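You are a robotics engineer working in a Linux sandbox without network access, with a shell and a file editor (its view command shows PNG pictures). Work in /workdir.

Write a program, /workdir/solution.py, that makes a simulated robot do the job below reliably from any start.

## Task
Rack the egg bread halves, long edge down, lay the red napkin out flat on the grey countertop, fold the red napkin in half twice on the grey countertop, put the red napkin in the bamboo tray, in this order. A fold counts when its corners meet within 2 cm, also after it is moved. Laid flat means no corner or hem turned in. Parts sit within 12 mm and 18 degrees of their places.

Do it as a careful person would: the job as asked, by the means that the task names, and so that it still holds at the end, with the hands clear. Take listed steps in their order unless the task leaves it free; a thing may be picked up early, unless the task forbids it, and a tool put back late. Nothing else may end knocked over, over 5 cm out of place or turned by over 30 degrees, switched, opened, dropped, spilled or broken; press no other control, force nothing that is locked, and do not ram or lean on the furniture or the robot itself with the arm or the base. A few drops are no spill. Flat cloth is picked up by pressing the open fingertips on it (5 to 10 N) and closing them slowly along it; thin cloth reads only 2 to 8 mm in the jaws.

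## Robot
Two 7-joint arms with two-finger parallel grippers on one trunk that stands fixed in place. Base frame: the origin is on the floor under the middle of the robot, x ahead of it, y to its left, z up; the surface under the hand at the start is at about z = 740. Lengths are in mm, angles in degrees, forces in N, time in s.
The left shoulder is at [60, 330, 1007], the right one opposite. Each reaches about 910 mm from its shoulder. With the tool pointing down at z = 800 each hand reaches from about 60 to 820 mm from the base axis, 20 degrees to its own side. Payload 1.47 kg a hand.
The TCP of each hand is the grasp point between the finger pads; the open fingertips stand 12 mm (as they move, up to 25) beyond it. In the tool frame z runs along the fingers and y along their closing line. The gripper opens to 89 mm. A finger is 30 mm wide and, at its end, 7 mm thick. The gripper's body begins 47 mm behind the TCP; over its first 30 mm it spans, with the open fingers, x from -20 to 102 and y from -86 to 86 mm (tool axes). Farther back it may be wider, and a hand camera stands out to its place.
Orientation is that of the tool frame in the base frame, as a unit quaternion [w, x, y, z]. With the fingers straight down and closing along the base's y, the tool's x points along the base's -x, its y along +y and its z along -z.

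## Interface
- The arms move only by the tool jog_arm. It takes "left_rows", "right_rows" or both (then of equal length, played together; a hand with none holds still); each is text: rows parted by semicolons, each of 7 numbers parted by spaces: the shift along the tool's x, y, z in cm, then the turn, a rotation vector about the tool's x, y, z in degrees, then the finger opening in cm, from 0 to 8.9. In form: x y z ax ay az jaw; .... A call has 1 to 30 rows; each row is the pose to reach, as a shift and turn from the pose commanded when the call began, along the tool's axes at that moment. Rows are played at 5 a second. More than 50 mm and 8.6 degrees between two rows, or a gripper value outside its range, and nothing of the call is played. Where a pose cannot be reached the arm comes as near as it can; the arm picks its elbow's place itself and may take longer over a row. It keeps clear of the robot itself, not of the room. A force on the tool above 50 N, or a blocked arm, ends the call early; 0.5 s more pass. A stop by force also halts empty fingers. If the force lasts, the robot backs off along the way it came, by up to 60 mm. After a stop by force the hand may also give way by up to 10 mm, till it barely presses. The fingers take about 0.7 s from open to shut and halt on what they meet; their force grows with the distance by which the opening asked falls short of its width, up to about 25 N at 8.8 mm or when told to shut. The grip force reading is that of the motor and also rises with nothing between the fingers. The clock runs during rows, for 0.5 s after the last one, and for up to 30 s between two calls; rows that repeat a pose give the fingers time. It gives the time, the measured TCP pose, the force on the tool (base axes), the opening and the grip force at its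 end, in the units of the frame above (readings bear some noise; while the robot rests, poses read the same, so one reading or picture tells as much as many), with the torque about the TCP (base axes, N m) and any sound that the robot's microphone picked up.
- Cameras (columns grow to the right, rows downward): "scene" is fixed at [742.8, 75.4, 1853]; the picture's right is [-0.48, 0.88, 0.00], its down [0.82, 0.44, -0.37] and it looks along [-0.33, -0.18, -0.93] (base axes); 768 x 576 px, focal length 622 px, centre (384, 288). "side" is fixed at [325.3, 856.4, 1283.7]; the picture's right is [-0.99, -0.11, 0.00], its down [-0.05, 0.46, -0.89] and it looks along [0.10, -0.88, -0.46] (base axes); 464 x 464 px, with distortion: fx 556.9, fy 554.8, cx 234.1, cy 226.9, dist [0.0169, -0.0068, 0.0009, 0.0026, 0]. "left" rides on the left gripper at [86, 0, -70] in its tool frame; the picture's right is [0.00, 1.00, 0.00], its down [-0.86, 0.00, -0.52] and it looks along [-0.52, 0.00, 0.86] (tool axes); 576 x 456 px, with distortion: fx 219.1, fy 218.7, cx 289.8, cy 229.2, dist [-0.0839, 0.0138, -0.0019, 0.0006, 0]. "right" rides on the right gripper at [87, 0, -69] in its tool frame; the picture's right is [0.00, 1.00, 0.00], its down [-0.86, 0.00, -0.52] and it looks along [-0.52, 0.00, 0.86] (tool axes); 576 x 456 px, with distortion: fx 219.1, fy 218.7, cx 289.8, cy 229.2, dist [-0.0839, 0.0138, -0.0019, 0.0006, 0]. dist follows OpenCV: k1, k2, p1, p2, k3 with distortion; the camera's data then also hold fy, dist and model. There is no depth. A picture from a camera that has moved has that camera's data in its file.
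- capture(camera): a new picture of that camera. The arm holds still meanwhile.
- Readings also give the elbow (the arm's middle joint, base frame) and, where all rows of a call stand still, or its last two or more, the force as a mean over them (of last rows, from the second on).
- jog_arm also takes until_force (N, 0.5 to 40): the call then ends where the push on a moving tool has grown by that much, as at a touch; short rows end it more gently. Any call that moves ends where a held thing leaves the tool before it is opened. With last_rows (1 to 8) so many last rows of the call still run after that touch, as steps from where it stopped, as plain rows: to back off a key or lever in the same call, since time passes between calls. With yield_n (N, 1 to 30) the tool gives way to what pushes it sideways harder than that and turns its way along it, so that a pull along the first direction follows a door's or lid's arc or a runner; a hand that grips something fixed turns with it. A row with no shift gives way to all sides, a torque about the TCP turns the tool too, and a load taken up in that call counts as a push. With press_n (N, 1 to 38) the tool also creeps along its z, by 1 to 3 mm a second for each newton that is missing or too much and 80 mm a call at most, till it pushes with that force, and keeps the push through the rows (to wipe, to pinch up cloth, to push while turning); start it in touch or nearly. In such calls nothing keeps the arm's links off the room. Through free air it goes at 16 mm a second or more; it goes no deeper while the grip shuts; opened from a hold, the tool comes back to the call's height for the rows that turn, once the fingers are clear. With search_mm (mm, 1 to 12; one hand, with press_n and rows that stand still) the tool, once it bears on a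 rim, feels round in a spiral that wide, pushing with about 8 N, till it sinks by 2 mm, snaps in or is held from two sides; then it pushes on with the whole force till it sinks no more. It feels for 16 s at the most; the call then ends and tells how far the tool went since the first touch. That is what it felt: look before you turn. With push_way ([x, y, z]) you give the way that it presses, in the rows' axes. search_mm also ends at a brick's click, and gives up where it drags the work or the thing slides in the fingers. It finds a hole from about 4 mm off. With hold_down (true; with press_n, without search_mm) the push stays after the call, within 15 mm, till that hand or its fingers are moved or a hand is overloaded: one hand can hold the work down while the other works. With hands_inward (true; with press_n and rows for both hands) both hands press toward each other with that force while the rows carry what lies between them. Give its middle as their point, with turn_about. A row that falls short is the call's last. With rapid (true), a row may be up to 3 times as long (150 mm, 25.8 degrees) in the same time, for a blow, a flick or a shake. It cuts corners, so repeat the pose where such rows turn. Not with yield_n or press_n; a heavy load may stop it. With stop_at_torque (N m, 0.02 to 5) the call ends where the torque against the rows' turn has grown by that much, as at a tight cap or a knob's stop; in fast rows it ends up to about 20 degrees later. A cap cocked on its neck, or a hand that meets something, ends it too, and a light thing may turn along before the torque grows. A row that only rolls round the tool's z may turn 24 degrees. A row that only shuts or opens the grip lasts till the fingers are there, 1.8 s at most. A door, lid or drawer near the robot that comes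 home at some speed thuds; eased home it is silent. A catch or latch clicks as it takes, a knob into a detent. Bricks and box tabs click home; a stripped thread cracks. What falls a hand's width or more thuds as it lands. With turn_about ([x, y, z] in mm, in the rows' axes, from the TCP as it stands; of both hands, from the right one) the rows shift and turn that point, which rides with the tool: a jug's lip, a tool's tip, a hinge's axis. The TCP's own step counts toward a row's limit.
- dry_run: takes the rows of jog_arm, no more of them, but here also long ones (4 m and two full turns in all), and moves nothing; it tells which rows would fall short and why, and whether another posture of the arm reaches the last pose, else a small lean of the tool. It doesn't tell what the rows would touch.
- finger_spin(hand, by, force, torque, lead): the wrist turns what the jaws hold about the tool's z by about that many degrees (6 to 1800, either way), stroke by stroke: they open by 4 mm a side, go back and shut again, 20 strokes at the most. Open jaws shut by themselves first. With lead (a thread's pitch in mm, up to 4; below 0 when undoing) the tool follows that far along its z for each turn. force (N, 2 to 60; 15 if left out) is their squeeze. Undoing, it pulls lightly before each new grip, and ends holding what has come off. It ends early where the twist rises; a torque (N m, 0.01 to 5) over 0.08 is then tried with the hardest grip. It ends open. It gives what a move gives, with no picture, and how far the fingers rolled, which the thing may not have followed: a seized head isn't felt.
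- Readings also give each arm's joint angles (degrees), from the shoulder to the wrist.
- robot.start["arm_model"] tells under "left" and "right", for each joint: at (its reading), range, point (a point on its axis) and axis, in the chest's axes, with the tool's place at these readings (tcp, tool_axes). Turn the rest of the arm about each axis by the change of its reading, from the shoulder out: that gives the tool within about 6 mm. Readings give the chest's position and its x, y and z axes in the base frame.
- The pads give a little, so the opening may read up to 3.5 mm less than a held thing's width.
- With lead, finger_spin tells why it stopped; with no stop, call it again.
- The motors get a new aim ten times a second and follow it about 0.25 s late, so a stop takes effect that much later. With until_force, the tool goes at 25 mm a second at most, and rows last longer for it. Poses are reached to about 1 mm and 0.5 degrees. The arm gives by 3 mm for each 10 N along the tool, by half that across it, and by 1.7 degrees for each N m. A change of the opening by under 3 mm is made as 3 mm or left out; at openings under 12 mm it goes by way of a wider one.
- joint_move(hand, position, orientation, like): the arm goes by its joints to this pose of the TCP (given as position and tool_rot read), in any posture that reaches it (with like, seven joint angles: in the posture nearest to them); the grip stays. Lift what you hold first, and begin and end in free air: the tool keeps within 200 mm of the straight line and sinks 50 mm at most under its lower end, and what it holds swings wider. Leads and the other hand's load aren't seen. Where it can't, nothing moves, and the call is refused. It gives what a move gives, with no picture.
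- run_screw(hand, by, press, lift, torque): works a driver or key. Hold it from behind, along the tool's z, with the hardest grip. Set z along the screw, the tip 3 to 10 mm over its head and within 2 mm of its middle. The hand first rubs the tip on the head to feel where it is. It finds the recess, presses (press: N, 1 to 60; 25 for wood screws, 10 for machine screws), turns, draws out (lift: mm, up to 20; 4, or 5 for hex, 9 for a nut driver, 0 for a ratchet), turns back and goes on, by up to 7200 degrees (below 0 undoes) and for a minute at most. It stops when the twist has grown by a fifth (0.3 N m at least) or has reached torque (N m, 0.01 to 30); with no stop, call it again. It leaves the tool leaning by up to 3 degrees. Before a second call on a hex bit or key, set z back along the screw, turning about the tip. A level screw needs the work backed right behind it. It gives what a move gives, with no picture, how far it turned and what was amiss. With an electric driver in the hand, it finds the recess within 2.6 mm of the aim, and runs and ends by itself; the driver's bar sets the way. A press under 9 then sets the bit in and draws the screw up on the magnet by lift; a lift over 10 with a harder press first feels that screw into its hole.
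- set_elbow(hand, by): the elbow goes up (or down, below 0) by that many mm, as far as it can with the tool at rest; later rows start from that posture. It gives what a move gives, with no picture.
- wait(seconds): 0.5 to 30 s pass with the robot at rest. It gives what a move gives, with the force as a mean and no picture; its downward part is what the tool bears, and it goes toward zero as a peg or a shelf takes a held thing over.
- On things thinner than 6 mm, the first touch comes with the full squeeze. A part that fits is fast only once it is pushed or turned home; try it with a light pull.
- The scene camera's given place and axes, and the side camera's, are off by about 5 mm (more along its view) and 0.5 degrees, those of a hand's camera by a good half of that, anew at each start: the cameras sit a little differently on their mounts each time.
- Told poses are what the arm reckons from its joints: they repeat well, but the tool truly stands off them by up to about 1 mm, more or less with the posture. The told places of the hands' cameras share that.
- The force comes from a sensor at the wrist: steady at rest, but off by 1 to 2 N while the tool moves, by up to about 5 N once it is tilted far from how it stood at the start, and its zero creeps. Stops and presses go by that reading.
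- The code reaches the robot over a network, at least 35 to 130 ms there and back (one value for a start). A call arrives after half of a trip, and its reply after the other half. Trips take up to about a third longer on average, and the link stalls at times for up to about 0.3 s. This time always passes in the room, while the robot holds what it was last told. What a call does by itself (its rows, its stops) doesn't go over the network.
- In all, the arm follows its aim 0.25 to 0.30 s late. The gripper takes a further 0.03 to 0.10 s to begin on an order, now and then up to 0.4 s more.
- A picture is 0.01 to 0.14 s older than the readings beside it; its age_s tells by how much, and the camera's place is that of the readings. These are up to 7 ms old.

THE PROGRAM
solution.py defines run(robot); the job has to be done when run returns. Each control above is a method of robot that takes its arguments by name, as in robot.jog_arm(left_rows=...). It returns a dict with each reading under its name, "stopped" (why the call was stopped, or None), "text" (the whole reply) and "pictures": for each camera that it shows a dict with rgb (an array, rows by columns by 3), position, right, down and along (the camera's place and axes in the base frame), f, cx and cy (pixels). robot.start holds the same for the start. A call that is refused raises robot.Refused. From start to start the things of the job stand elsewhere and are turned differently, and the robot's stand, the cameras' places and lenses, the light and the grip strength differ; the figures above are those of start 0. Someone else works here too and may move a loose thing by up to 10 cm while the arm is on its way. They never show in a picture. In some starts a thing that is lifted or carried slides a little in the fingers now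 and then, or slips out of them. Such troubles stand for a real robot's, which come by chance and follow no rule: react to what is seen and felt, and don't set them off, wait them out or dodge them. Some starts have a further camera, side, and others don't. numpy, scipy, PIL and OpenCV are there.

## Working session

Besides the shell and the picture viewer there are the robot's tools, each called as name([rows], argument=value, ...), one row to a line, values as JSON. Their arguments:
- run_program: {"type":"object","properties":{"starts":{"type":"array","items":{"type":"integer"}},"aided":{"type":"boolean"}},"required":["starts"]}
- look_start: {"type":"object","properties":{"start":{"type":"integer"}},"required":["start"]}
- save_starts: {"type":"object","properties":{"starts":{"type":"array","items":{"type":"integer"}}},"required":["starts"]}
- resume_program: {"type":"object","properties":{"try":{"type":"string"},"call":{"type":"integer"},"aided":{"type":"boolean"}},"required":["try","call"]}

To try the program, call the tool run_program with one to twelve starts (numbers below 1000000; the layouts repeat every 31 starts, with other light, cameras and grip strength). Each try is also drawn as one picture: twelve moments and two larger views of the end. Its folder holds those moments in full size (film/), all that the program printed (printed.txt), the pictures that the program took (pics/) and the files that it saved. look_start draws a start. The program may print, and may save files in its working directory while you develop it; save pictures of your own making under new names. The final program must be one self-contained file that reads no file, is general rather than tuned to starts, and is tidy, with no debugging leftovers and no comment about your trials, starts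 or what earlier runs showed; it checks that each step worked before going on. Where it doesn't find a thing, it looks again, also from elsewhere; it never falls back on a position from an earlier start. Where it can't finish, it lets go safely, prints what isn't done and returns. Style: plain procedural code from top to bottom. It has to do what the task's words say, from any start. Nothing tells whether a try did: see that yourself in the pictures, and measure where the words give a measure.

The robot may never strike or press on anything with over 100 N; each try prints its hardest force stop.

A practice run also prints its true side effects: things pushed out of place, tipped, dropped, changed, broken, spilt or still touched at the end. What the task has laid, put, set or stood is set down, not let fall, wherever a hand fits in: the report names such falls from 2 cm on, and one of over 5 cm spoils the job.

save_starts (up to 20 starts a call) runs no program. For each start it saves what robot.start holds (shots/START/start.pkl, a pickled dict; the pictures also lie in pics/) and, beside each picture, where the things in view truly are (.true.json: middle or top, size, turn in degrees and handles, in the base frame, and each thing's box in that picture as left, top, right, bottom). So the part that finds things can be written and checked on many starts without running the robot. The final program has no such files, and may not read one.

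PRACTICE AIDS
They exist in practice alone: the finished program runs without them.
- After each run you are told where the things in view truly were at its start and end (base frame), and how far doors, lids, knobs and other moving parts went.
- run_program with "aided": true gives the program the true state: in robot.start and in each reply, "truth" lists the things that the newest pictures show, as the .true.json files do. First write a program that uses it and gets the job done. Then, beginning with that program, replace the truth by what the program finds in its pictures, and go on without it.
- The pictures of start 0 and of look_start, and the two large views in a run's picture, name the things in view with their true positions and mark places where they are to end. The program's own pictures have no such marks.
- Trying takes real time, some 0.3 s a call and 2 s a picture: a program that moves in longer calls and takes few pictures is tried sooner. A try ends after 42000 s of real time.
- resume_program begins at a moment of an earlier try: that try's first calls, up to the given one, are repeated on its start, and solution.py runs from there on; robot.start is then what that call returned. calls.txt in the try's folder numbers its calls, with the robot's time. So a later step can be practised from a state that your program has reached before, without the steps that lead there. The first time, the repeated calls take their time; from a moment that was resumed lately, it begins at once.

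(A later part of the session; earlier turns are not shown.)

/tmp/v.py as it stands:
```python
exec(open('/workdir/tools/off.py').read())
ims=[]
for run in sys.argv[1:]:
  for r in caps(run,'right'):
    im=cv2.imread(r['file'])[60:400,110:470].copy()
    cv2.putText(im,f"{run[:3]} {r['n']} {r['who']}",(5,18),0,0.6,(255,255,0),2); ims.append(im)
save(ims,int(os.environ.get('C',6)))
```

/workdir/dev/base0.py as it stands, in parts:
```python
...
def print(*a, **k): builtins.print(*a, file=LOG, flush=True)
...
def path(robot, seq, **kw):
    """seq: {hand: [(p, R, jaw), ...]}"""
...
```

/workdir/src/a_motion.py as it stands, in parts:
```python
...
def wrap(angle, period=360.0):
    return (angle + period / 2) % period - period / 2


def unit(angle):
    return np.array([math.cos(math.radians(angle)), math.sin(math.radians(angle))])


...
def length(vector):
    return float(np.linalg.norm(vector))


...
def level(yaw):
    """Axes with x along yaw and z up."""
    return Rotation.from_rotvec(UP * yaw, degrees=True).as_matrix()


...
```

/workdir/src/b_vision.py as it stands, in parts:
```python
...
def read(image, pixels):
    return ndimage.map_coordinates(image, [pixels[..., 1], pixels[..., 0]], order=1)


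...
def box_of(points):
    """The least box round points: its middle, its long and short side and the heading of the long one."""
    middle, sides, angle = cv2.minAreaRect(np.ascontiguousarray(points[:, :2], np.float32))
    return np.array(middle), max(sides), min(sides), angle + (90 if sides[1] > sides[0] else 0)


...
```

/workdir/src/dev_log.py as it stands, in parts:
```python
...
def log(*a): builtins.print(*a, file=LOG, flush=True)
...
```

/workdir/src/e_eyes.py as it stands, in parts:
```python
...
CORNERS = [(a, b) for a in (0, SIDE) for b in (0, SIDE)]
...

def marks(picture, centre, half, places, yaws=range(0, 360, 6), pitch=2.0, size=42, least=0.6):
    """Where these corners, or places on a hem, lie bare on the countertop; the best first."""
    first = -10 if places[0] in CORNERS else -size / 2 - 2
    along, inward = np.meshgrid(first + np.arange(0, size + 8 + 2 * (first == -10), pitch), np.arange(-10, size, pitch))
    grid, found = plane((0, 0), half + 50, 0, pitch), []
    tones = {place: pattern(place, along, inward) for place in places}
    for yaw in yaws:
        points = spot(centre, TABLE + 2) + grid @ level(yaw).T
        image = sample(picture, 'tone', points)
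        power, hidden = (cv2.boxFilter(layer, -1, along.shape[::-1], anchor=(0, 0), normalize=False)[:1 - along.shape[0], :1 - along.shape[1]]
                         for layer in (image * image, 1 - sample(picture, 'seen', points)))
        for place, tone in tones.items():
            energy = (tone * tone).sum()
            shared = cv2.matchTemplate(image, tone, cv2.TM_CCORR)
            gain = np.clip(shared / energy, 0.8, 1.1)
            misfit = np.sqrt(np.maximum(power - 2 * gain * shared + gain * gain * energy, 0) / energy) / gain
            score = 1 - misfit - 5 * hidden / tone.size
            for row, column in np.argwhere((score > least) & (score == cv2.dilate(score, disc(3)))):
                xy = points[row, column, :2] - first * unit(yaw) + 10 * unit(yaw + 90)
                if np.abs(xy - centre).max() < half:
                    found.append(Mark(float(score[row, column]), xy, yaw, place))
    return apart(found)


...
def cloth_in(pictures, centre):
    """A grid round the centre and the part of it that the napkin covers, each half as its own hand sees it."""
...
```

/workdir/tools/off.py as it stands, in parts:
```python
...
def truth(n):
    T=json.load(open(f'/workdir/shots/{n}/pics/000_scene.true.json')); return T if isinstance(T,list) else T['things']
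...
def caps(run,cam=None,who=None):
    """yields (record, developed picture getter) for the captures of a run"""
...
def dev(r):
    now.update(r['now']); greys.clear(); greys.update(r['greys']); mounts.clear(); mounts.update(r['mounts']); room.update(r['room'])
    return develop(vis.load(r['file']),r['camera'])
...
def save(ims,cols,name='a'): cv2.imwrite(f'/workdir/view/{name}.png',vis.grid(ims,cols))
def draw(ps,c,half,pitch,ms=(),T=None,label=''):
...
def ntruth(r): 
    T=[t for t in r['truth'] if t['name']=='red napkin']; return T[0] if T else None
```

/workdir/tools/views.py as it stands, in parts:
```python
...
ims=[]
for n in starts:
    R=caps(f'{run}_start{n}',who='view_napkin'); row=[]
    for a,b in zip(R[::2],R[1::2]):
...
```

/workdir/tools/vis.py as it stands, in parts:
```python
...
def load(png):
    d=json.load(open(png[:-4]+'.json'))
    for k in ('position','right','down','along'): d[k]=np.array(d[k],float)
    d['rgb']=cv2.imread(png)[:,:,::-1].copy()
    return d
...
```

View /workdir/view/a.png

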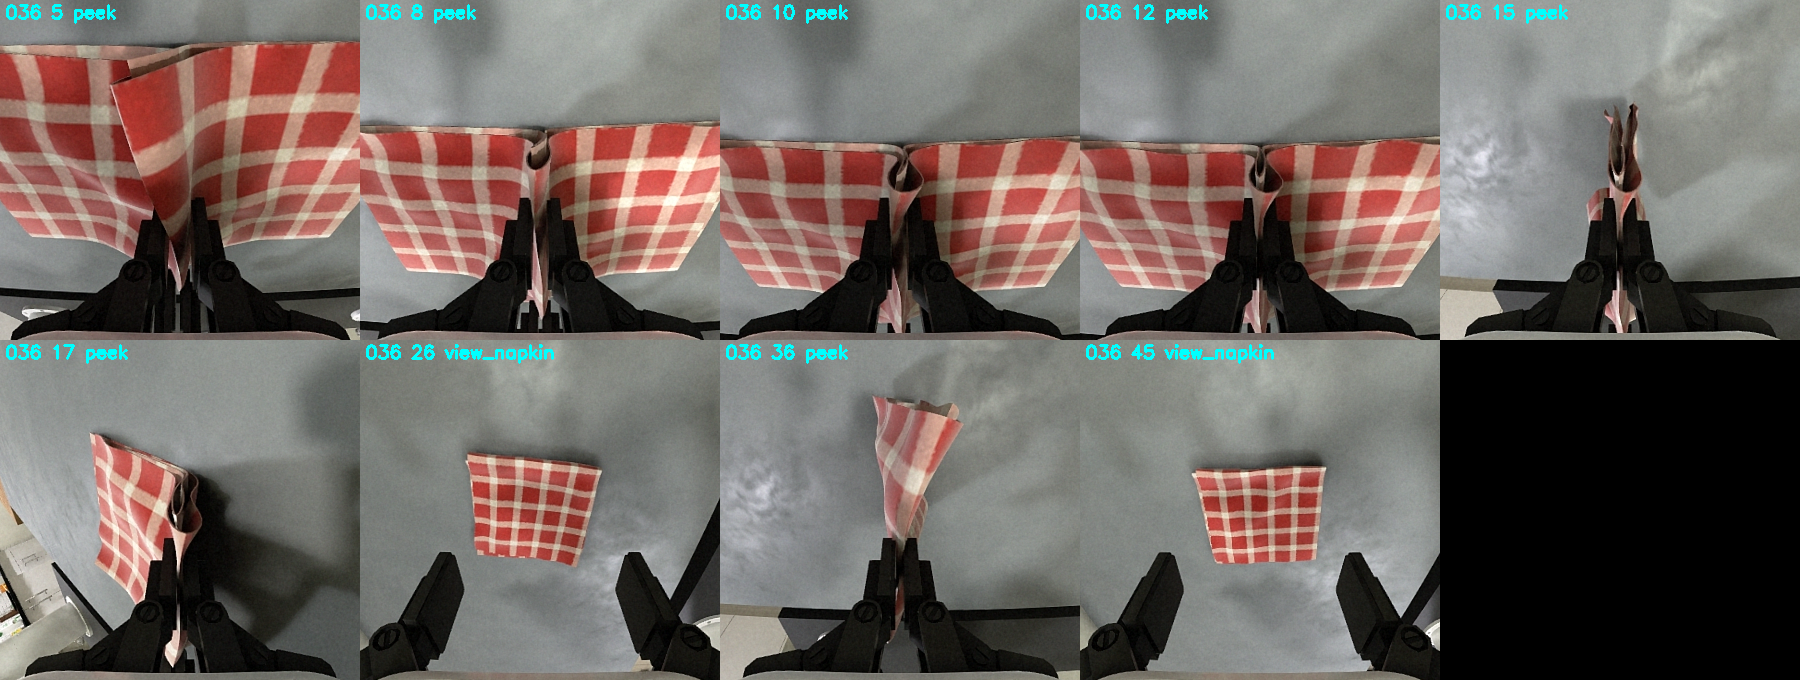

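```bash
cd /workdir; for s in 60 64 65 66 67 68 69 70 72 78 87 89; do echo "== $s"; grep -B1 -E 'STOP|REFUSED' runs/033_start$s/log.txt | grep -v '^--' | grep -B1 -E 'STOP (a force|force|the arm|block)|STOP.*(N|block)' | grep -v -E 'until_force' | grep -v '^--'| sed -E 's/ [0-9]+s t=[0-9.]+//; s/ j[0-9.]+\/[0-9.]+ q7=-?[0-9]+//g' | cut -c1-230 | head -12; done; grep -h MOVED runs/033_*/log.txt
```

```text
== 60
== 64
== 65
== 66
view [0.27, '+1', 0.54, '-1', 0.76, '+1', 0.76, '-2', 0.29] [82]
357 lay_out jog  |l [553,233,894] y-3 l-2,6 F[-0.2,1.6,-0.6] |r [472,117,899] y40 l0,-6 F[-0.9,-1.6,-0.9] STOP stopped in row 20 (left hand): the force on the tool passed its limit at 52 N (the reading
== 67
== 68
226 squeeze jog  |l [402,-58,767] y1 l-1,1 F[-4.9,11.8,2.1] |r [508,-103,768] y77 l1,-1 F[5.1,-10.9,1.8]
227 together jog  |l [404,-60,768] y-1 l-1,0 F[8.7,-3.7,0.3] |r [510,-116,769] y75 l1,-0 F[-8.0,4.3,0.9] STOP stopped in row 2 (right hand): the arm was blocked (hand on the other arm); the commanded 
495 put_in_tray jog  |r [476,-68,990] y-6 l-0,0 F[0.2,1.4,-0.7]
496 put_in_tray jog  |r [348,-231,989] y63 l9,-0 F[-0.1,1.2,-0.6] STOP stopped in row 18 (right hand): the arm was blocked (forearm on something outside); the co
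  tray [ 330. -366.] 3 0.67
498 put_in_tray jog  |r [342,-234,986] y65 l9,0 F[0.0,1.2,-0.7] STOP stopped in row 2 (right hand): the arm was blocked (forearm on something outside); the com
499 6627s t=None put_in_tray cap camera=scene nap [[355,-189,802],[374,-191,805],[377,-170,806],[350,-179,804]] 0.07
500 put_in_tray jog  |r [309,-273,968] y73 l13,1 F[-0.2,1.2,-0.8] STOP stopped in row 6 (right hand): the arm was blocked (forearm on something outside); the com
== 69
104 take_upright jog  |l [430,-30,927] y90 l-0,65 F[1.0,-1.7,0.6]
105 stand_in joi hand=right |r [799,-447,885] y45 l-25,-27 F[-0.6,0.3,-0.1] STOP stopped (right hand): the arm was blocked (hand on something outside); the commanded pose 
106 stand_in jog  |r [804,-448,882] y45 l-25,-27 F[-0.4,0.3,-0.2] STOP stopped in row 2 (right hand): the arm was blocked; the commanded pose is now the measured
107 668s t=None stand_in cap camera=right nap [[488,-86,741],[437,0,755],[553,21,741],[614,-151,741]] 0.33
108 stand_in jog  |r [806,-448,882] y44 l-25,-27 F[-0.4,0.2,-0.2] STOP stopped in row 2 (right hand): the arm was blocked; the commanded pose is now the measured
##   in 3 short 73 tilt 36 0
110 stand_in jog  |r [815,-451,878] y44 l-26,-26 F[-0.5,0.3,0.1] STOP stopped in row 2 (right hand): the arm was blocked (hand on something outside); the comman
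111 679s t=None stand_in cap camera=right nap [[488,-86,741],[437,0,755],[553,21,741],[614,-151,741]] 0.33
112 stand_in jog  |r [820,-453,877] y43 l-26,-26 F[-0.6,0.0,-0.1] STOP stopped in row 2 (right hand): the arm was blocked; the commanded pose is now the measured
##   in 3 short 34 tilt 36 0
118 stand_in jog  |r [833,-459,853] y41 l-27,-24 F[-0.3,0.1,-0.2] STOP stopped in row 2 (right hand): the arm was blocked; the commanded pose is now the measured
== 70
== 72
== 78
8 74s t=None pick_bread cap camera=right nap [[414,-40,741],[382,42,789],[391,67,751],[532,-49,741]] 0.24
9 pick_bread jog  |r [252,-264,840] y24 l-0,-0 F[0.0,0.1,-0.2] STOP stopped in row 1 (right hand): the arm was blocked (forearm on something outside); the com
11 grip jog  |r [251,-263,766] y24 l-0,-0 F[0.0,-0.1,-0.1]
12 pick_bread jog  |r [251,-264,844] y24 l-1,1 F[0.2,0.4,0.2] STOP stopped in row 4 (right hand): the arm was blocked (forearm on something outside); the com
view [0.27] [84, 83]
404 lay_out jog  |l [459,87,900] y-44 l3,7 F[1.4,2.8,-1.9] |r [505,-34,891] y4 l-3,-5 F[-0.2,-0.5,-1.1] STOP stopped in row 20 (left hand): the force on the tool passed its limit at 55 N (the reading
405 gather jog  |l [466,102,870] y-66 l6,9 F[2.4,3.1,-1.8] |r [503,-33,866] y25 l-5,-7 F[-1.1,-0.5,0.1] STOP stopped in row 6 (left hand): the force on the tool passed its limit at 58 N (the readings
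406 gather jog  |l [444,82,800] y-128 l3,4 F[1.0,1.6,-0.9] |r [514,-4,795] y64 l-1,-3 F[-0.1,-2.0,-0.7] STOP stopped in row 12 (left hand): the force on the tool passed its limit at 55 N (the reading
419 close_along jog  |l [400,36,768] y179 l-0,-0 F[1.5,-0.1,2.1] |r [521,55,767] y83 l-0,0 F[0.9,-0.7,2.9]
420 together jog  |l [380,81,1043] y-67 l9,-1 F[5.3,-10.6,-1.7] |r [454,17,1030] y24 l27,-1 F[-2.6,9.3,-0.2] STOP stopped in row 21 (left hand): the force on the tool passed its limit at 61 N (the reading
421 together jog  |l [357,76,1076] y-56 l9,-4 F[4.0,-8.3,0.0] |r [433,16,1057] y16 l34,1 F[-3.2,8.5,3.8] STOP stopped in row 5 (left hand): the force on the tool passed its limit at 66 N (the readings
  gap 122 91 2.0 2.0
== 87
== 89
##   MOVED [-3. -4.] 0.45043248
##   MOVED [-3. -4.] 0.45566872
##   MOVED [-3. -4.] 0.45430684
##   MOVED [-4. -3.] 0.37330255
##   MOVED [-3. -3.] 0.3689637
##   MOVED [-3.  7.] 0.34839505
##   MOVED [-2.  0.] 0.4754696
```

```bash
cd /workdir; for s in 64 66 68 78 70; do echo "== $s"; grep -E 'STOP' runs/033_start$s/log.txt | grep -v until_force | sed -E 's/ [0-9]+s t=[0-9.]+//; s/ j[0-9.]+\/[0-9.]+//g; s/F\[[^]]*\]//g; s/STOP stopped//' | cut -c1-200 | sed -n '1,30p' | grep -v forearm; done; cat > /tmp/v.py.bak < /tmp/v.py; cat > /tmp/e.py <<'E'
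exec(open('/workdir/tools/off.py').read())
for s in (68,78,64,67):
    R=caps(f'033_start{s}'); print(s,'wall',round(R[-1]['room']['wall']))
    seen=0
    for r in R:
        n=r['now']; m=n['right_elbow'][1]-r['room'].get('wall',-900)
        if m<150 and seen<14: seen+=1; print(' ',r['n'],r['who'],np.round(n['right_position']),'elbow',np.round(n['right_elbow']),np.round(n['right_joint angles']))
print(json.dumps(R[0]['now']['arm_model']['right']))
E
python3 /tmp/e.py
```

```text
== 64
== 66
338 together jog  |l [631,214,832] y-73 l-5,0  q7=-54 |r [420,119,829] y-73 l-4,0  q7=131  in row 4 (right hand): the held thing left the tool; the commanded pose is now the
357 lay_out jog  |l [553,233,894] y-3 l-2,6  q7=22 |r [472,117,899] y40 l0,-6  q7=12  in row 20 (left hand): the force on the tool passed its limit at 52 N (the reading
374 together jog  |l [517,203,955] y-46 l12,-0  q7=-14 |r [361,85,954] y-75 l13,1  q7=125  in row 17 (left hand): the held thing left the tool; the commanded pose is now the
== 68
227 together jog  |l [404,-60,768] y-1 l-1,0  q7=68 |r [510,-116,769] y75 l1,-0  q7=-54  in row 2 (right hand): the arm was blocked (hand on the other arm); the commanded 
== 78
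404 lay_out jog  |l [459,87,900] y-44 l3,7  q7=-20 |r [505,-34,891] y4 l-3,-5  q7=29  in row 20 (left hand): the force on the tool passed its limit at 55 N (the reading
405 gather jog  |l [466,102,870] y-66 l6,9  q7=-49 |r [503,-33,866] y25 l-5,-7  q7=9  in row 6 (left hand): the force on the tool passed its limit at 58 N (the readings
406 gather jog  |l [444,82,800] y-128 l3,4  q7=-101 |r [514,-4,795] y64 l-1,-3  q7=-18  in row 12 (left hand): the force on the tool passed its limit at 55 N (the reading
420 together jog  |l [380,81,1043] y-67 l9,-1  q7=-35 |r [454,17,1030] y24 l27,-1  q7=21  in row 21 (left hand): the force on the tool passed its limit at 61 N (the reading
421 together jog  |l [357,76,1076] y-56 l9,-4  q7=-21 |r [433,16,1057] y16 l34,1  q7=32  in row 5 (left hand): the force on the tool passed its limit at 66 N (the readings
424 together jog  |l [261,70,1109] y-47 l8,-5  q7=-6 |r [343,18,1084] y9 l38,2  q7=42  in row 6 (left hand): the force on the tool passed its limit at 68 N (the readings
425 together jog  |l [205,74,1075] y-40 l5,-6  q7=3 |r [287,26,1049] y5 l38,5  q7=46  in row 5 (right hand): the force on the tool passed its limit at 65 N (the reading
426 together jog  |l [330,75,971] y-37 l-1,-8  q7=5 |r [414,26,956] y2 l32,5  q7=44  in row 8 (right hand): the force on the tool passed its limit at 58 N (the reading
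== 70
68 wall -481
  8 pick_bread [ 308. -174.  842.] elbow [   5. -366. 1297.] [ 33. -23.  -1. 162.  -0.  41. -37.]
  44 pick_bread [ 318. -161.  841.] elbow [  24. -359. 1301.] [ 36. -19.  -2. 159.  -1.  40. -78.]
  497 put_in_tray [ 348. -231.  989.] elbow [ -12. -376. 1292.] [ 27. -27.  -9. 137.  -1.  78. -44.]
  499 put_in_tray [ 342. -234.  986.] elbow [ -19. -365. 1292.] [ 21. -27.  -4. 138.   1.  78. -47.]
78 wall -578
64 wall -556
67 wall -578
{"at": [51.28, -41.19, -28.67, 125.95, -18.42, 91.48, -151.62], "range": [[-175.0, 175.0], [-116.0, 118.0], [-175.0, 175.0], [-3.0, 181.0], [-175.0, 175.0], [-95.0, 178.0], [-175.0, 175.0]], "point": [[60.0, -330.0, 0.0], [60.0, -330.0, 0.0], [-60.7, -480.5, 220.5], [-19.4, -469.3, 250.8], [291.7, -328.8, 333.2], [291.7, -328.8, 333.2], [358.6, -292.6, 236.2]], "axis": [[0.0, 0.0, 1.0], [-0.7802, 0.6255, 0.0], [-0.4119, -0.5138, 0.7525], [-0.4587, 0.8305, 0.3159], [0.8792, 0.4757, 0.026], [-0.4759, 0.8795, 0.0001], [0.0001, 0.0002, -1.0]], "slides": [false, false, false, false, false, false, false], "tcp": [358.6, -292.6, 86.4], "tool_axes": [[-1.0, -0.0006, -0.0001], [-0.0006, 1.0, 0.0002], [0.0001, 0.0002, -1.0]]}
```

```bash
cd /workdir; sed -n 1,16p runs/033_start78/log.txt | cut -c1-330; python3 - <<'E'
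exec(open('/workdir/tools/off.py').read())
R=caps('033_start78')
for r in R[:4]: n=r['now']; print(r['n'],r['who'],np.round(n['right_position']),np.round(n['right_elbow']),np.round(n['right_joint angles']), r['room'].get('wall'))
a=cv2.imread('runs/033_start78/pics/000_scene.png'); fs=sorted(glob.glob('runs/033_start78/film/*')); print(fs)
save([a,cv2.imread(fs[1])],2)
E
```

```text
1 37s t=7.9 rack_breads joi hand=left |l [430,80,981] y0 l-0,65 F[0.1,0.4,0.1] j88.7/0.0 q7=-37
2 49s t=11.8 inspect_rack joi hand=right |r [670,-419,900] y-8 l-0,0 F[-0.4,-0.1,0.0] j88.7/0.1 q7=0
3 52s t=12.7 inspect_rack jog  |r [670,-420,900] y-8 l-0,0 F[-0.1,-0.1,0.1] j88.7/0.1 q7=0
4 53s t=None inspect_rack cap camera=right nap [[414,-40,741],[382,42,789],[391,67,751],[532,-49,741]] 0.24
5 59s t=14.4 rack_breads jog  |l [430,79,982] y0 l-0,65 F[0.1,0.1,0.0] j38.0/0.0 q7=-37
6 68s t=17.0 pick_bread joi hand=right |r [250,-263,890] y25 l-0,-0 F[0.3,-0.3,0.2] j88.7/0.1 q7=-6
7 73s t=18.3 pick_bread jog  |r [251,-263,840] y24 l-0,-0 F[0.1,-0.1,-0.1] j64.1/0.0 q7=-6
8 74s t=None pick_bread cap camera=right nap [[414,-40,741],[382,42,789],[391,67,751],[532,-49,741]] 0.24
9 80s t=20.0 pick_bread jog  |r [252,-264,840] y24 l-0,-0 F[0.0,0.1,-0.2] j64.1/0.0 q7=13 STOP stopped in row 1 (right hand): the arm was blocked (forearm on something outside); the com
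10 95s t=24.5 pick_bread jog until_force=5 |r [251,-263,766] y24 l-0,-0 F[0.1,-0.1,0.0] j64.1/0.1 q7=15
11 101s t=25.8 grip jog  |r [251,-263,766] y24 l-0,-0 F[0.0,-0.1,-0.1] j49.1/10.2 q7=15
12 112s t=28.3 pick_bread jog  |r [251,-264,844] y24 l-1,1 F[0.2,0.4,0.2] j49.1/10.5 q7=12 STOP stopped in row 4 (right hand): the arm was blocked (forearm on something outside); the com
13 116s t=29.4 pass_to_left jog  |l [430,7,947] y-0 l0,65 F[0.2,0.1,0.0] j38.0/0.0 q7=-42
14 131s t=32.4 pass_to_left joi hand=right |r [431,-151,892] y92 l-0,-25 F[0.4,0.0,-0.3] j49.1/10.3 q7=-97
15 138s t=33.8 pass_to_left jog  |l [431,-94,901] y-0 l-0,65 F[0.5,0.4,0.0] j38.0/0.0 q7=-48
16 145s t=35.3 grip jog  |l [431,-93,901] y-0 l-0,65 F[0.3,0.9,0.1] j17.3/8.9 q7=-48
4 inspect_rack [ 670. -420.  900.] [ 257. -359. 1229.] [-9. 32.  0. 84. -0. 64.  0.] -577.9576787767445
8 pick_bread [ 251. -263.  840.] [-122. -392. 1234.] [ 19. -50.   0. 178.   0.  53.  -6.] -577.9576787767445
26 stand_in [ 653. -444.  867.] [ 252. -365. 1231.] [-10.  31.  -1.  91.   1.  57.  40.] -577.9576787767445
31 let_stand [ 653. -445.  885.] [ 248. -365. 1235.] [-10.  30.  -1.  90.   1.  60.  39.] -577.9576787767445
['runs/033_start78/film/00_0s.png', 'runs/033_start78/film/01_49s.png', 'runs/033_start78/film/02_85s.png', 'runs/033_start78/film/03_145s.png', 'runs/033_start78/film/04_232s.png', 'runs/033_start78/film/05_361s.png', 'runs/033_start78/film/06_473s.png', 'runs/033_start78/film/07_653s.png', 'runs/033_start78/film/08_775s.png', 'runs/033_start78/film/09_955s.png', 'runs/033_start78/film/10_1127s.png', 'runs/033_start78/film/11_1328s.png']
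```

View /workdir/view/a.png

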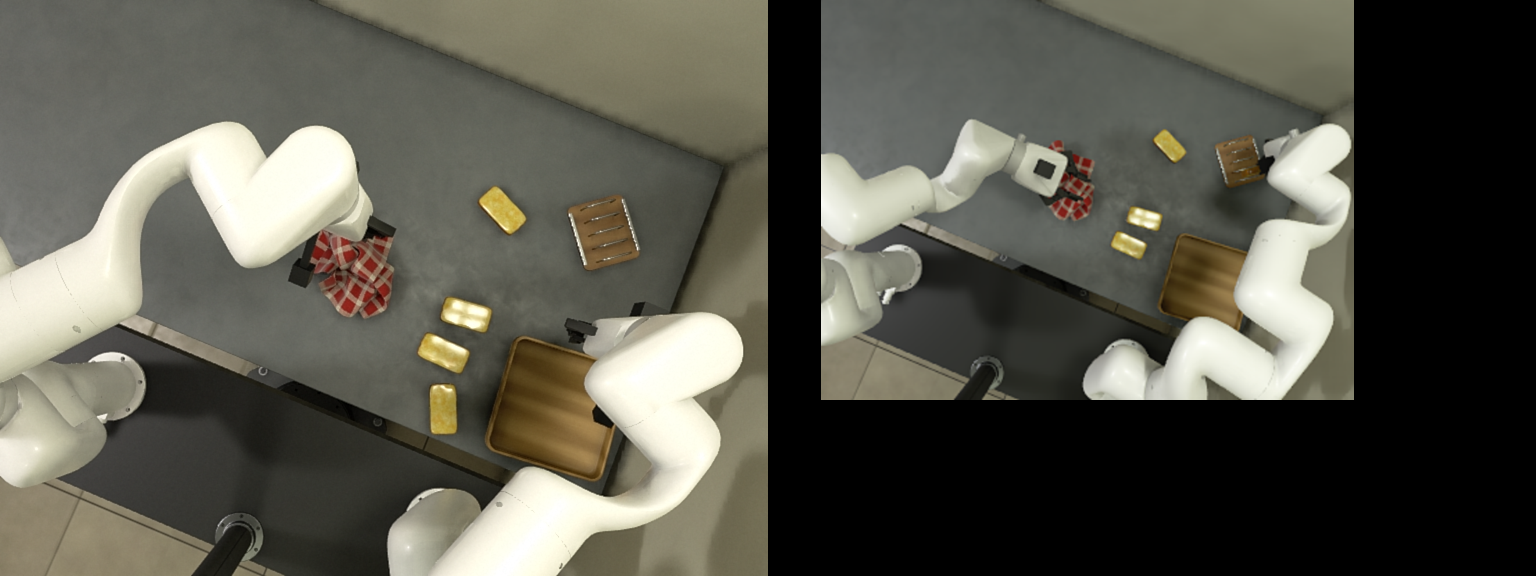

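```bash
cd /workdir; cat > /tmp/e.py <<'E'
exec(open('/workdir/tools/off.py').read())
def chain(n):
    m=n['arm_model']['right']; P=[np.array(p,float) for p in m['point']]+[np.array(m['tcp'],float)]; A=[np.array(a,float) for a in m['axis']]
    for k in range(7):
        Rm=Rotation.from_rotvec(A[k]*(n['right_joint angles'][k]-m['at'][k]),degrees=True).as_matrix()
        for j in range(k+1,8): P[j]=P[k]+Rm@(P[j]-P[k])
        for j in range(k+1,7): A[j]=Rm@A[j]
    return [p+n['chest position'] for p in P],A
for run in sorted(glob.glob('runs/03[0-3]_*')+glob.glob('runs/029_*')):
    run=run[5:]
    try: R=caps(run,None,'put_in_tray')
    except Exception as e: continue
    L=open(f'runs/{run}/log.txt').read()
    for r in R:
        if r['camera']!='scene': continue
        n=r['now']; w=r['room']['wall']
        if w<-640: continue
        P,A=chain(n)
        print(run,'wall',round(w),'tcp',np.round(n['right_position']),'elbow',np.round(n['right_elbow']),'wrist',P[5].round(),np.round(n['right_joint angles']),'stops',sum('put_in_tray' in l and 'STOP' in l for l in L.split('\n')))
for s in range(31):
    S=pickle.load(open(f'shots/{s}/start.pkl','rb')); t=[t for t in truth(s) if t['name']=='bamboo tray']
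    if t and t[0]['centre'][1]>-470: print(s,t[0]['centre'],t[0]['yaw'],S['right_position'],S['right_elbow'],S['right_joint angles'],S['chest position'])
E
python3 /tmp/e.py
```

```text
029_start33 wall -556 tcp [522. -66. 990.] elbow [ 154. -275. 1284.] wrist [ 456. -103. 1237.] [31. 11. -2. 99.  0. 70. 33.] stops 0
029_start33 wall -556 tcp [ 493. -392.  930.] elbow [  92. -341. 1303.] wrist [ 417. -382. 1177.] [  11.   -4.  -19.  128.   -2.   56. -100.] stops 0
029_start36 wall -576 tcp [469. -66. 990.] elbow [ 116. -297. 1298.] wrist [ 406. -109. 1237.] [ 21.   2.  12. 110.  -0.  67.  40.] stops 0
029_start36 wall -576 tcp [ 372. -418.  930.] elbow [ -36. -379. 1285.] wrist [ 297. -415. 1177.] [ 14. -30. -28. 148. -16.  60. -92.] stops 0
029_start38 wall -571 tcp [485. -81. 990.] elbow [ 123. -296. 1296.] wrist [ 420. -119. 1238.] [ 21.   4.  10. 109.  -1.  68.  39.] stops 0
029_start38 wall -571 tcp [ 458. -410.  930.] elbow [  59. -344. 1304.] wrist [ 381. -399. 1176.] [   5.  -10.  -16.  134.   -3.   56. -100.] stops 0
029_start47 wall -575 tcp [473. -79. 991.] elbow [ 114. -299. 1298.] wrist [ 409. -119. 1238.] [ 20.   2.  11. 111.  -0.  67.  38.] stops 0
029_start47 wall -575 tcp [ 343. -414.  931.] elbow [ -71. -394. 1266.] wrist [ 268. -416. 1178.] [ 16. -38. -30. 152. -20.  64. -95.] stops 0
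030_start36 wall -576 tcp [468. -68. 989.] elbow [ 113. -298. 1298.] wrist [ 404. -111. 1236.] [ 21.   2.  11. 111.  -0.  67.  40.] stops 0
030_start36 wall -576 tcp [ 271. -455.  930.] elbow [ -36. -375. 1285.] wrist [ 293. -447. 1187.] [ 11. -29. -30. 145. -19.  83. -97.] stops 0
030_start36 wall -576 tcp [ 356. -458.  875.] elbow [  87. -353. 1303.] wrist [ 381. -443. 1132.] [  16.   -5.  -34.  136.  -10.   70. -102.] stops 0
030_start36 wall -576 tcp [ 416. -458.  795.] elbow [ 186. -327. 1277.] wrist [ 435. -432. 1051.] [  14.   16.  -31.  129.    2.   56. -108.] stops 0
030_start36 wall -576 tcp [ 451. -457.  782.] elbow [ 218. -318. 1259.] wrist [ 468. -430. 1038.] [  14.   23.  -31.  122.    7.   57. -111.] stops 0
030_start36 wall -576 tcp [ 371. -418.  931.] elbow [ -38. -379. 1284.] wrist [ 295. -415. 1178.] [ 14. -30. -27. 148. -15.  60. -92.] stops 0
033_start60 wall -524 tcp [ 352. -408.  935.] elbow [  45. -351. 1304.] wrist [ 374. -398. 1192.] [ 10. -13. -20. 134.  -8.  81. -98.] stops 0
033_start64 wall -556 tcp [ 345. -445.  934.] elbow [  42. -354. 1303.] wrist [ 367. -425. 1191.] [   9.  -13.  -24.  134.  -12.   80. -103.] stops 0
033_start65 wall -527 tcp [ 268. -408.  934.] elbow [ -53. -393. 1275.] wrist [ 288. -407. 1192.] [ 18. -34. -29. 148. -18.  86. -90.] stops 0
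033_start66 wall -531 tcp [ 289. -415.  935.] elbow [ -26. -380. 1288.] wrist [ 310. -412. 1192.] [ 16. -28. -28. 144. -15.  84. -92.] stops 0
033_start66 wall -531 tcp [ 287. -416.  934.] elbow [ -28. -385. 1286.] wrist [ 309. -413. 1191.] [ 18. -29. -30. 144. -16.  84. -92.] stops 0
033_start67 wall -578 tcp [ 221. -457.  934.] elbow [ -94. -371. 1259.] wrist [ 242. -449. 1191.] [  6. -41. -29. 152. -23.  88. -97.] stops 0
033_start68 wall -481 tcp [ 342. -234.  986.] elbow [ -19. -365. 1292.] wrist [ 311. -256. 1242.] [ 21. -27.  -4. 138.   1.  78. -47.] stops 3
033_start69 wall -570 tcp [ 309. -450.  935.] elbow [   4. -370. 1296.] wrist [ 331. -441. 1193.] [ 13. -21. -30. 139. -16.  82. -98.] stops 0
033_start78 wall -578 tcp [ 190. -468.  935.] elbow [-138. -410. 1215.] wrist [ 210. -458. 1192.] [ 14. -54. -36. 155. -32.  96. -97.] stops 0
033_start89 wall -637 tcp [ 368. -521.  934.] elbow [  91. -352. 1302.] wrist [ 393. -491. 1190.] [  -2.   -3.  -24.  124.  -11.   78. -113.] stops 0
0 [336.0, -463.0, 755.0] -91.0 [474.9, -417.9, 1033.4] [71.0, -280.8, 1299.9] [-58.1, -14.6, 41.4, 117.2, 10.0, 74.0, 159.6] [0.0, -0.0, 1006.9]
1 [400.0, -410.0, 755.0] -90.0 [461.5, -268.5, 1005.2] [53.1, -380.9, 1300.1] [46.9, -16.6, -34.3, 124.6, -9.9, 69.6, -162.9] [-0.1, -0.1, 1007.0]
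2 [496.0, -434.0, 755.0] -86.0 [425.2, -322.5, 1016.2] [20.2, -189.1, 1265.9] [-58.6, -35.5, 47.5, 129.0, 26.0, 78.0, 157.2] [-0.0, 0.1, 1006.9]
3 [420.0, -406.0, 755.0] -88.0 [420.7, -256.6, 1015.3] [18.0, -395.2, 1294.0] [40.7, -23.7, -24.9, 129.9, -10.2, 72.1, -159.1] [-0.1, -0.1, 1007.1]
4 [438.0, -414.0, 755.0] -89.0 [479.5, -318.1, 1026.8] [62.0, -404.1, 1295.1] [58.6, -18.8, -50.0, 118.8, -14.9, 74.0, -165.6] [-0.0, 0.1, 1006.9]
5 [369.0, -458.0, 755.0] -91.0 [428.6, -453.2, 1036.9] [65.0, -229.9, 1287.0] [-71.4, -25.8, 43.8, 122.7, 18.0, 77.2, 145.2] [-0.1, -0.1, 1007.0]
6 [329.0, -362.0, 755.0] -88.0 [407.5, -218.3, 1066.3] [7.0, -368.1, 1296.9] [28.6, -22.6, -8.8, 122.6, -3.4, 79.6, -158.9] [0.1, -0.0, 1007.0]
7 [458.0, -453.0, 755.0] -90.0 [421.7, -327.5, 1031.7] [27.8, -165.0, 1253.3] [-65.3, -40.2, 49.3, 126.8, 29.5, 83.2, 152.4] [-0.0, 0.2, 1007.1]
8 [397.0, -398.0, 755.0] -94.0 [394.1, -241.4, 1045.1] [7.1, -420.9, 1285.0] [47.4, -29.5, -25.7, 128.7, -12.6, 78.7, -152.9] [-0.0, 0.2, 1006.9]
9 [433.0, -420.0, 755.0] -88.0 [387.9, -336.3, 1086.8] [-2.9, -183.9, 1259.0] [-55.3, -39.8, 36.7, 123.2, 22.5, 90.5, 154.6] [-0.1, 0.0, 1006.9]
11 [460.0, -450.0, 755.0] -93.0 [474.3, -431.0, 988.9] [85.2, -268.0, 1297.0] [-72.6, -16.1, 53.9, 122.8, 14.0, 67.5, 154.6] [-0.1, -0.1, 1007.0]
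12 [400.0, -410.0, 755.0] -90.0 [482.0, -273.5, 985.1] [78.0, -392.1, 1297.8] [65.6, -15.7, -53.2, 123.4, -13.8, 66.7, -161.0] [0.0, -0.1, 1006.9]
13 [366.0, -444.0, 755.0] -92.0 [391.6, -363.4, 1078.8] [8.1, -188.0, 1264.0] [-57.9, -38.1, 36.4, 124.1, 21.5, 88.3, 151.5] [-0.0, -0.0, 1006.9]
15 [350.0, -360.0, 755.0] -90.0 [341.4, -192.0, 1026.3] [-47.1, -369.1, 1282.2] [21.6, -32.7, 3.6, 136.8, 2.0, 75.8, -155.9] [-0.2, -0.0, 1006.8]
16 [340.0, -452.0, 755.0] -84.0 [431.1, -315.1, 1059.2] [30.1, -178.1, 1261.2] [-63.9, -37.1, 48.8, 121.1, 27.1, 85.9, 156.4] [-0.0, 0.0, 1007.0]
17 [400.0, -410.0, 755.0] -90.0 [467.0, -258.7, 1012.7] [58.9, -376.1, 1300.9] [48.3, -15.2, -34.6, 122.2, -9.1, 70.7, -162.4] [-0.0, 0.2, 1007.1]
18 [404.0, -402.0, 755.0] -83.0 [417.6, -294.7, 1056.1] [6.2, -409.0, 1289.1] [41.0, -27.2, -28.1, 124.8, -12.6, 79.8, -162.2] [0.0, -0.0, 1007.0]
19 [353.0, -460.0, 755.0] -88.0 [459.1, -447.5, 1034.5] [84.9, -241.0, 1289.9] [-78.8, -22.4, 53.2, 118.1, 18.2, 76.4, 147.7] [-0.1, 0.1, 1006.9]
20 [500.0, -410.0, 755.0] -90.0 [444.0, -296.9, 1049.2] [33.9, -184.0, 1265.0] [-63.5, -35.2, 52.2, 120.5, 27.3, 83.7, 159.7] [0.2, 0.0, 1006.9]
21 [352.0, -400.0, 755.0] -96.0 [447.6, -270.0, 997.5] [50.1, -419.0, 1291.1] [59.6, -23.3, -44.3, 127.9, -17.2, 70.0, -156.3] [-0.3, 0.1, 1007.0]
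22 [337.0, -406.0, 755.0] -91.0 [502.3, -372.7, 1010.6] [94.8, -251.0, 1292.0] [-79.9, -18.2, 66.6, 116.1, 17.6, 72.1, 160.1] [0.2, 0.2, 1007.0]
23 [424.0, -347.0, 755.0] -95.0 [433.1, -162.6, 1036.1] [61.0, -370.9, 1301.9] [55.1, -15.4, -27.4, 119.6, -7.3, 74.3, -149.5] [-0.1, -0.1, 1007.0]
24 [451.0, -418.0, 755.0] -80.0 [376.1, -268.8, 1071.2] [-2.9, -456.2, 1268.9] [52.8, -36.8, -29.8, 127.3, -17.3, 86.0, -150.6] [0.2, -0.2, 1007.1]
26 [494.0, -348.0, 755.0] -90.0 [482.0, -259.2, 1013.2] [67.9, -351.1, 1303.9] [35.1, -10.4, -23.8, 119.5, -4.4, 70.1, -166.8] [-0.1, 0.2, 1006.9]
28 [363.0, -463.0, 755.0] -93.0 [527.3, -385.5, 993.9] [131.0, -230.9, 1278.1] [-100.5, -23.3, 83.4, 112.3, 24.3, 72.2, 154.3] [-0.0, -0.0, 1007.0]
29 [501.0, -405.0, 755.0] -88.0 [387.3, -253.9, 1055.0] [-6.1, -419.1, 1283.0] [42.7, -30.9, -22.7, 128.6, -11.7, 80.5, -155.1] [0.2, -0.1, 1007.0]
30 [438.0, -467.0, 755.0] -90.0 [499.0, -393.7, 990.8] [112.1, -219.2, 1278.1] [-91.0, -25.5, 72.5, 118.2, 25.5, 71.7, 151.3] [-0.0, -0.1, 1006.9]
```

```bash
cd /workdir; grep -E '^view|^## ' runs/033_start70/log.txt | sed -E 's/view \[.*, ([^,]*, [^,]*)\] \[/\1 [/' | tr '\n' '|' | cut -c1-1200; echo; cat tools/views.py; python3 - <<'E'
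exec(open('/workdir/tools/off.py').read())
R=caps('033_start70','left','view_napkin'); ims=[]
for r in R[:8]+R[10:24:4]:
    im=cv2.imread(r['file'])[0:360,90:490].copy(); cv2.putText(im,str(r['n']),(5,18),0,0.6,(255,255,0),2); ims.append(im)
save(ims,4)
E
```

```text
##   pick 4 45.6|## bread 0 185.3|view [0.3] [86]|'-1', 0.38 [75]|'+1', 0.8 [90, 85]|'-2', 0.94 [89, 88, 80]|'W', 0.94 [88, 82, 77]|'+2', 0.94 [89, 87, 80]|'+2', 0.96 [90, 86, 81]|'+2', 0.95 [91, 87, 83]|'+2', 0.94 [90, 83, 82]|'+2', 0.95 [90, 87, 84]|'+2', 0.95 [90, 88, 84]|'+2', 0.95 [91, 89, 84]|'+2', 0.96 [89, 89, 83]|'+2', 0.95 [91, 87, 84]|'+2', 0.96 [91, 88, 84]|'+2', 0.96 [91, 89, 83]|'+2', 0.95 [92, 87, 85]|'+2', 0.95 [92, 86, 83]|'+2', 0.95 [90, 87, 83]|'+2', 0.95 [90, 88, 83]|'+2', 0.95 [92, 86, 83]|'+2', 0.95 [90, 88, 83]|'+2', 0.95 [90, 89, 83]|'+2', 0.94 [88, 88, 83]|## NOT flat 0.3 -1 0.38 +1 0.8 -2 0.94 W 0.94 +2 0.94 +2 0.96 +2 0.95 +2 0.94 +2 0.95 +2 0.95 +2 0.95 +2 0.96 +2 0.95 +2 0.96 +2 0.96 +2 0.95 +2 0.95 +2 0.95 +2 0.95 +2 0.95 +2 0.95 +2 0.95 +2 0.94 +2|

exec(open('/workdir/tools/off.py').read())
run=sys.argv[1]; starts=sys.argv[2].split(','); cols=int(sys.argv[3]); pitch=float(sys.argv[4]) if len(sys.argv)>4 else 1.6
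ims=[]
for n in starts:
    R=caps(f'{run}_start{n}',who='view_napkin'); row=[]
    for a,b in zip(R[::2],R[1::2]):
        ps={r['camera']:dev(r) for r in (a,b)}; c=np.array(a['room']['napkin']); T=ntruth(b) or ntruth(a)
        pts,cl=cloth_in(ps,c); ms=[]
        if cl is not None:
            cloth=pts[cl][:,:2]; room['napkin']=(cloth.min(0)+cloth.max(0))/2
            if length(room['napkin']-c)>=45: continue
            ms=marks_on(ps,cloth,CORNERS,0.74)+[m._replace(score=0) for m in marks_on(ps,cloth,HEMS,0.8)]
        row.append(draw([ps['left'],ps['right']],c,210,pitch,ms,T and T['own_corners'],f'{n}'))
    ims+=(row+[0*row[0]]*cols)[:cols] if cols>0 else row[cols:]
save(ims,int(sys.argv[5]) if len(sys.argv)>5 else abs(cols))
```

View /workdir/view/a.png

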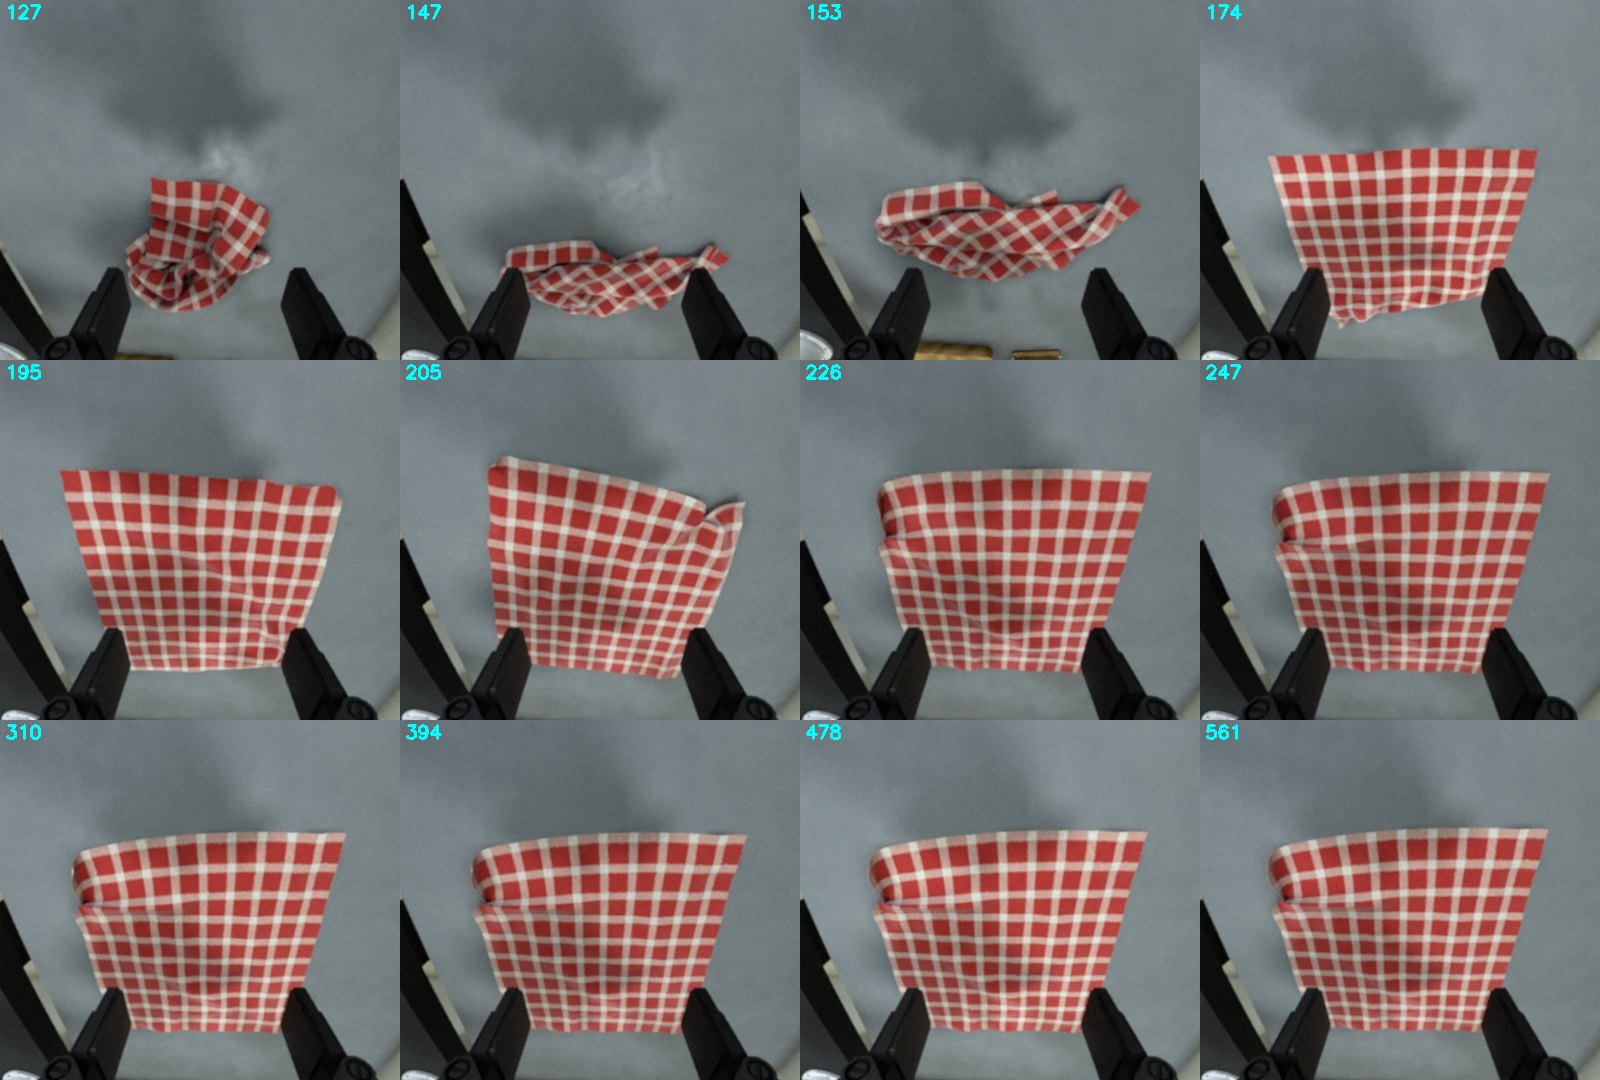

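```bash
cd /workdir; python3 - <<'E'
import re
s=open('src/e_eyes.py').read()
s=s.replace("pitch=2.0, size=42, least=0.6):","pitch=2.0, size=42, least=0.6, margin=10):")
s=s.replace('''    """Where these corners, or places on a hem, lie bare on the countertop; the best first."""
    first = -10 if places[0] in CORNERS else -size / 2 - 2
    along, inward = np.meshgrid(first + np.arange(0, size + 8 + 2 * (first == -10), pitch), np.arange(-10, size, pitch))''',
'''    """Where these corners, or places on a hem, lie with a margin of bare countertop round them; the best first."""
    across = np.arange(-margin, size, pitch)
    along, inward = np.meshgrid(across if places[0] in CORNERS else np.arange(0, size + 8, pitch) - size / 2 - 2, across)''')
s=s.replace("xy = points[row, column, :2] - first * unit(yaw) + 10 * unit(yaw + 90)","xy = points[row, column, :2] - along[0, 0] * unit(yaw) + margin * unit(yaw + 90)")
open('src/e_eyes.py','w').write(s)
E
cat > /tmp/q.py <<'E'
exec(open('/workdir/tools/off.py').read())
import re
out=[]
for d in sorted(glob.glob('runs/029_*')+glob.glob('runs/03*')):
    run=d[5:]
    if not os.path.exists(d+'/log.txt') or not os.path.exists(d+'/caps.pkl'): continue
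    L=open(d+'/log.txt').read().split('\n'); R={r['n']:r for r in caps(run)}; last=None
    for i,l in enumerate(L):
        if l.startswith('## quarter') and 'view_napkin cap' in L[i-1]:
            n=int(L[i-1].split()[0]); a,b=R[n-1],R[n]; T=ntruth(b) or ntruth(a)
            if not T: continue
            C=np.array(T['own_corners']); 
            if last is not None and np.abs(C-last).max()<3: continue
            last=C
            sp=max(length(p-q) for p in C for q in C)
            if sp>45: continue
            ps={r['camera']:dev(r) for r in (a,b)}
            pts,cl=cloth_in(ps,np.array(a['room']['napkin'])); cloth=pts[cl][:,:2]
            middle,long,short,yaw=box_of(cloth); yaw=wrap(yaw,90); A=level(yaw)[:2,:2]
            size=np.ptp(cloth@A,axis=0)
            if size.min()<155: continue
            tip=middle+A@size/2
            top=marks(ps['left'],tip,16,CORNERS,yaw+180+np.arange(-9,10,3),least=0.5)
            out.append(dict(run=run,n=n,sp=sp,C=C,ps={h:{k:v for k,v in p.items() if k in ('position','right','down','along','f','fy','cx','cy','dist','tone','seen','rgb','red')} for h,p in ps.items()},cloth=cloth,tip=tip,yaw=yaw,size=size,top=top[0].score if top else 0))
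out.sort(key=lambda o:o['sp']); pickle.dump(out,open('/tmp/q.pkl','wb')); print(len(out))
ims=[]
for o in out:
    im=draw([o['ps']['left']],o['tip']-(70,70),110,1.0,(),o['C'],f"{o['run'][:3]}.{o['run'][9:]} {o['sp']:.0f}"); ims.append(im)
save(ims,9)
E
python3 /tmp/q.py
```

```text
32
```

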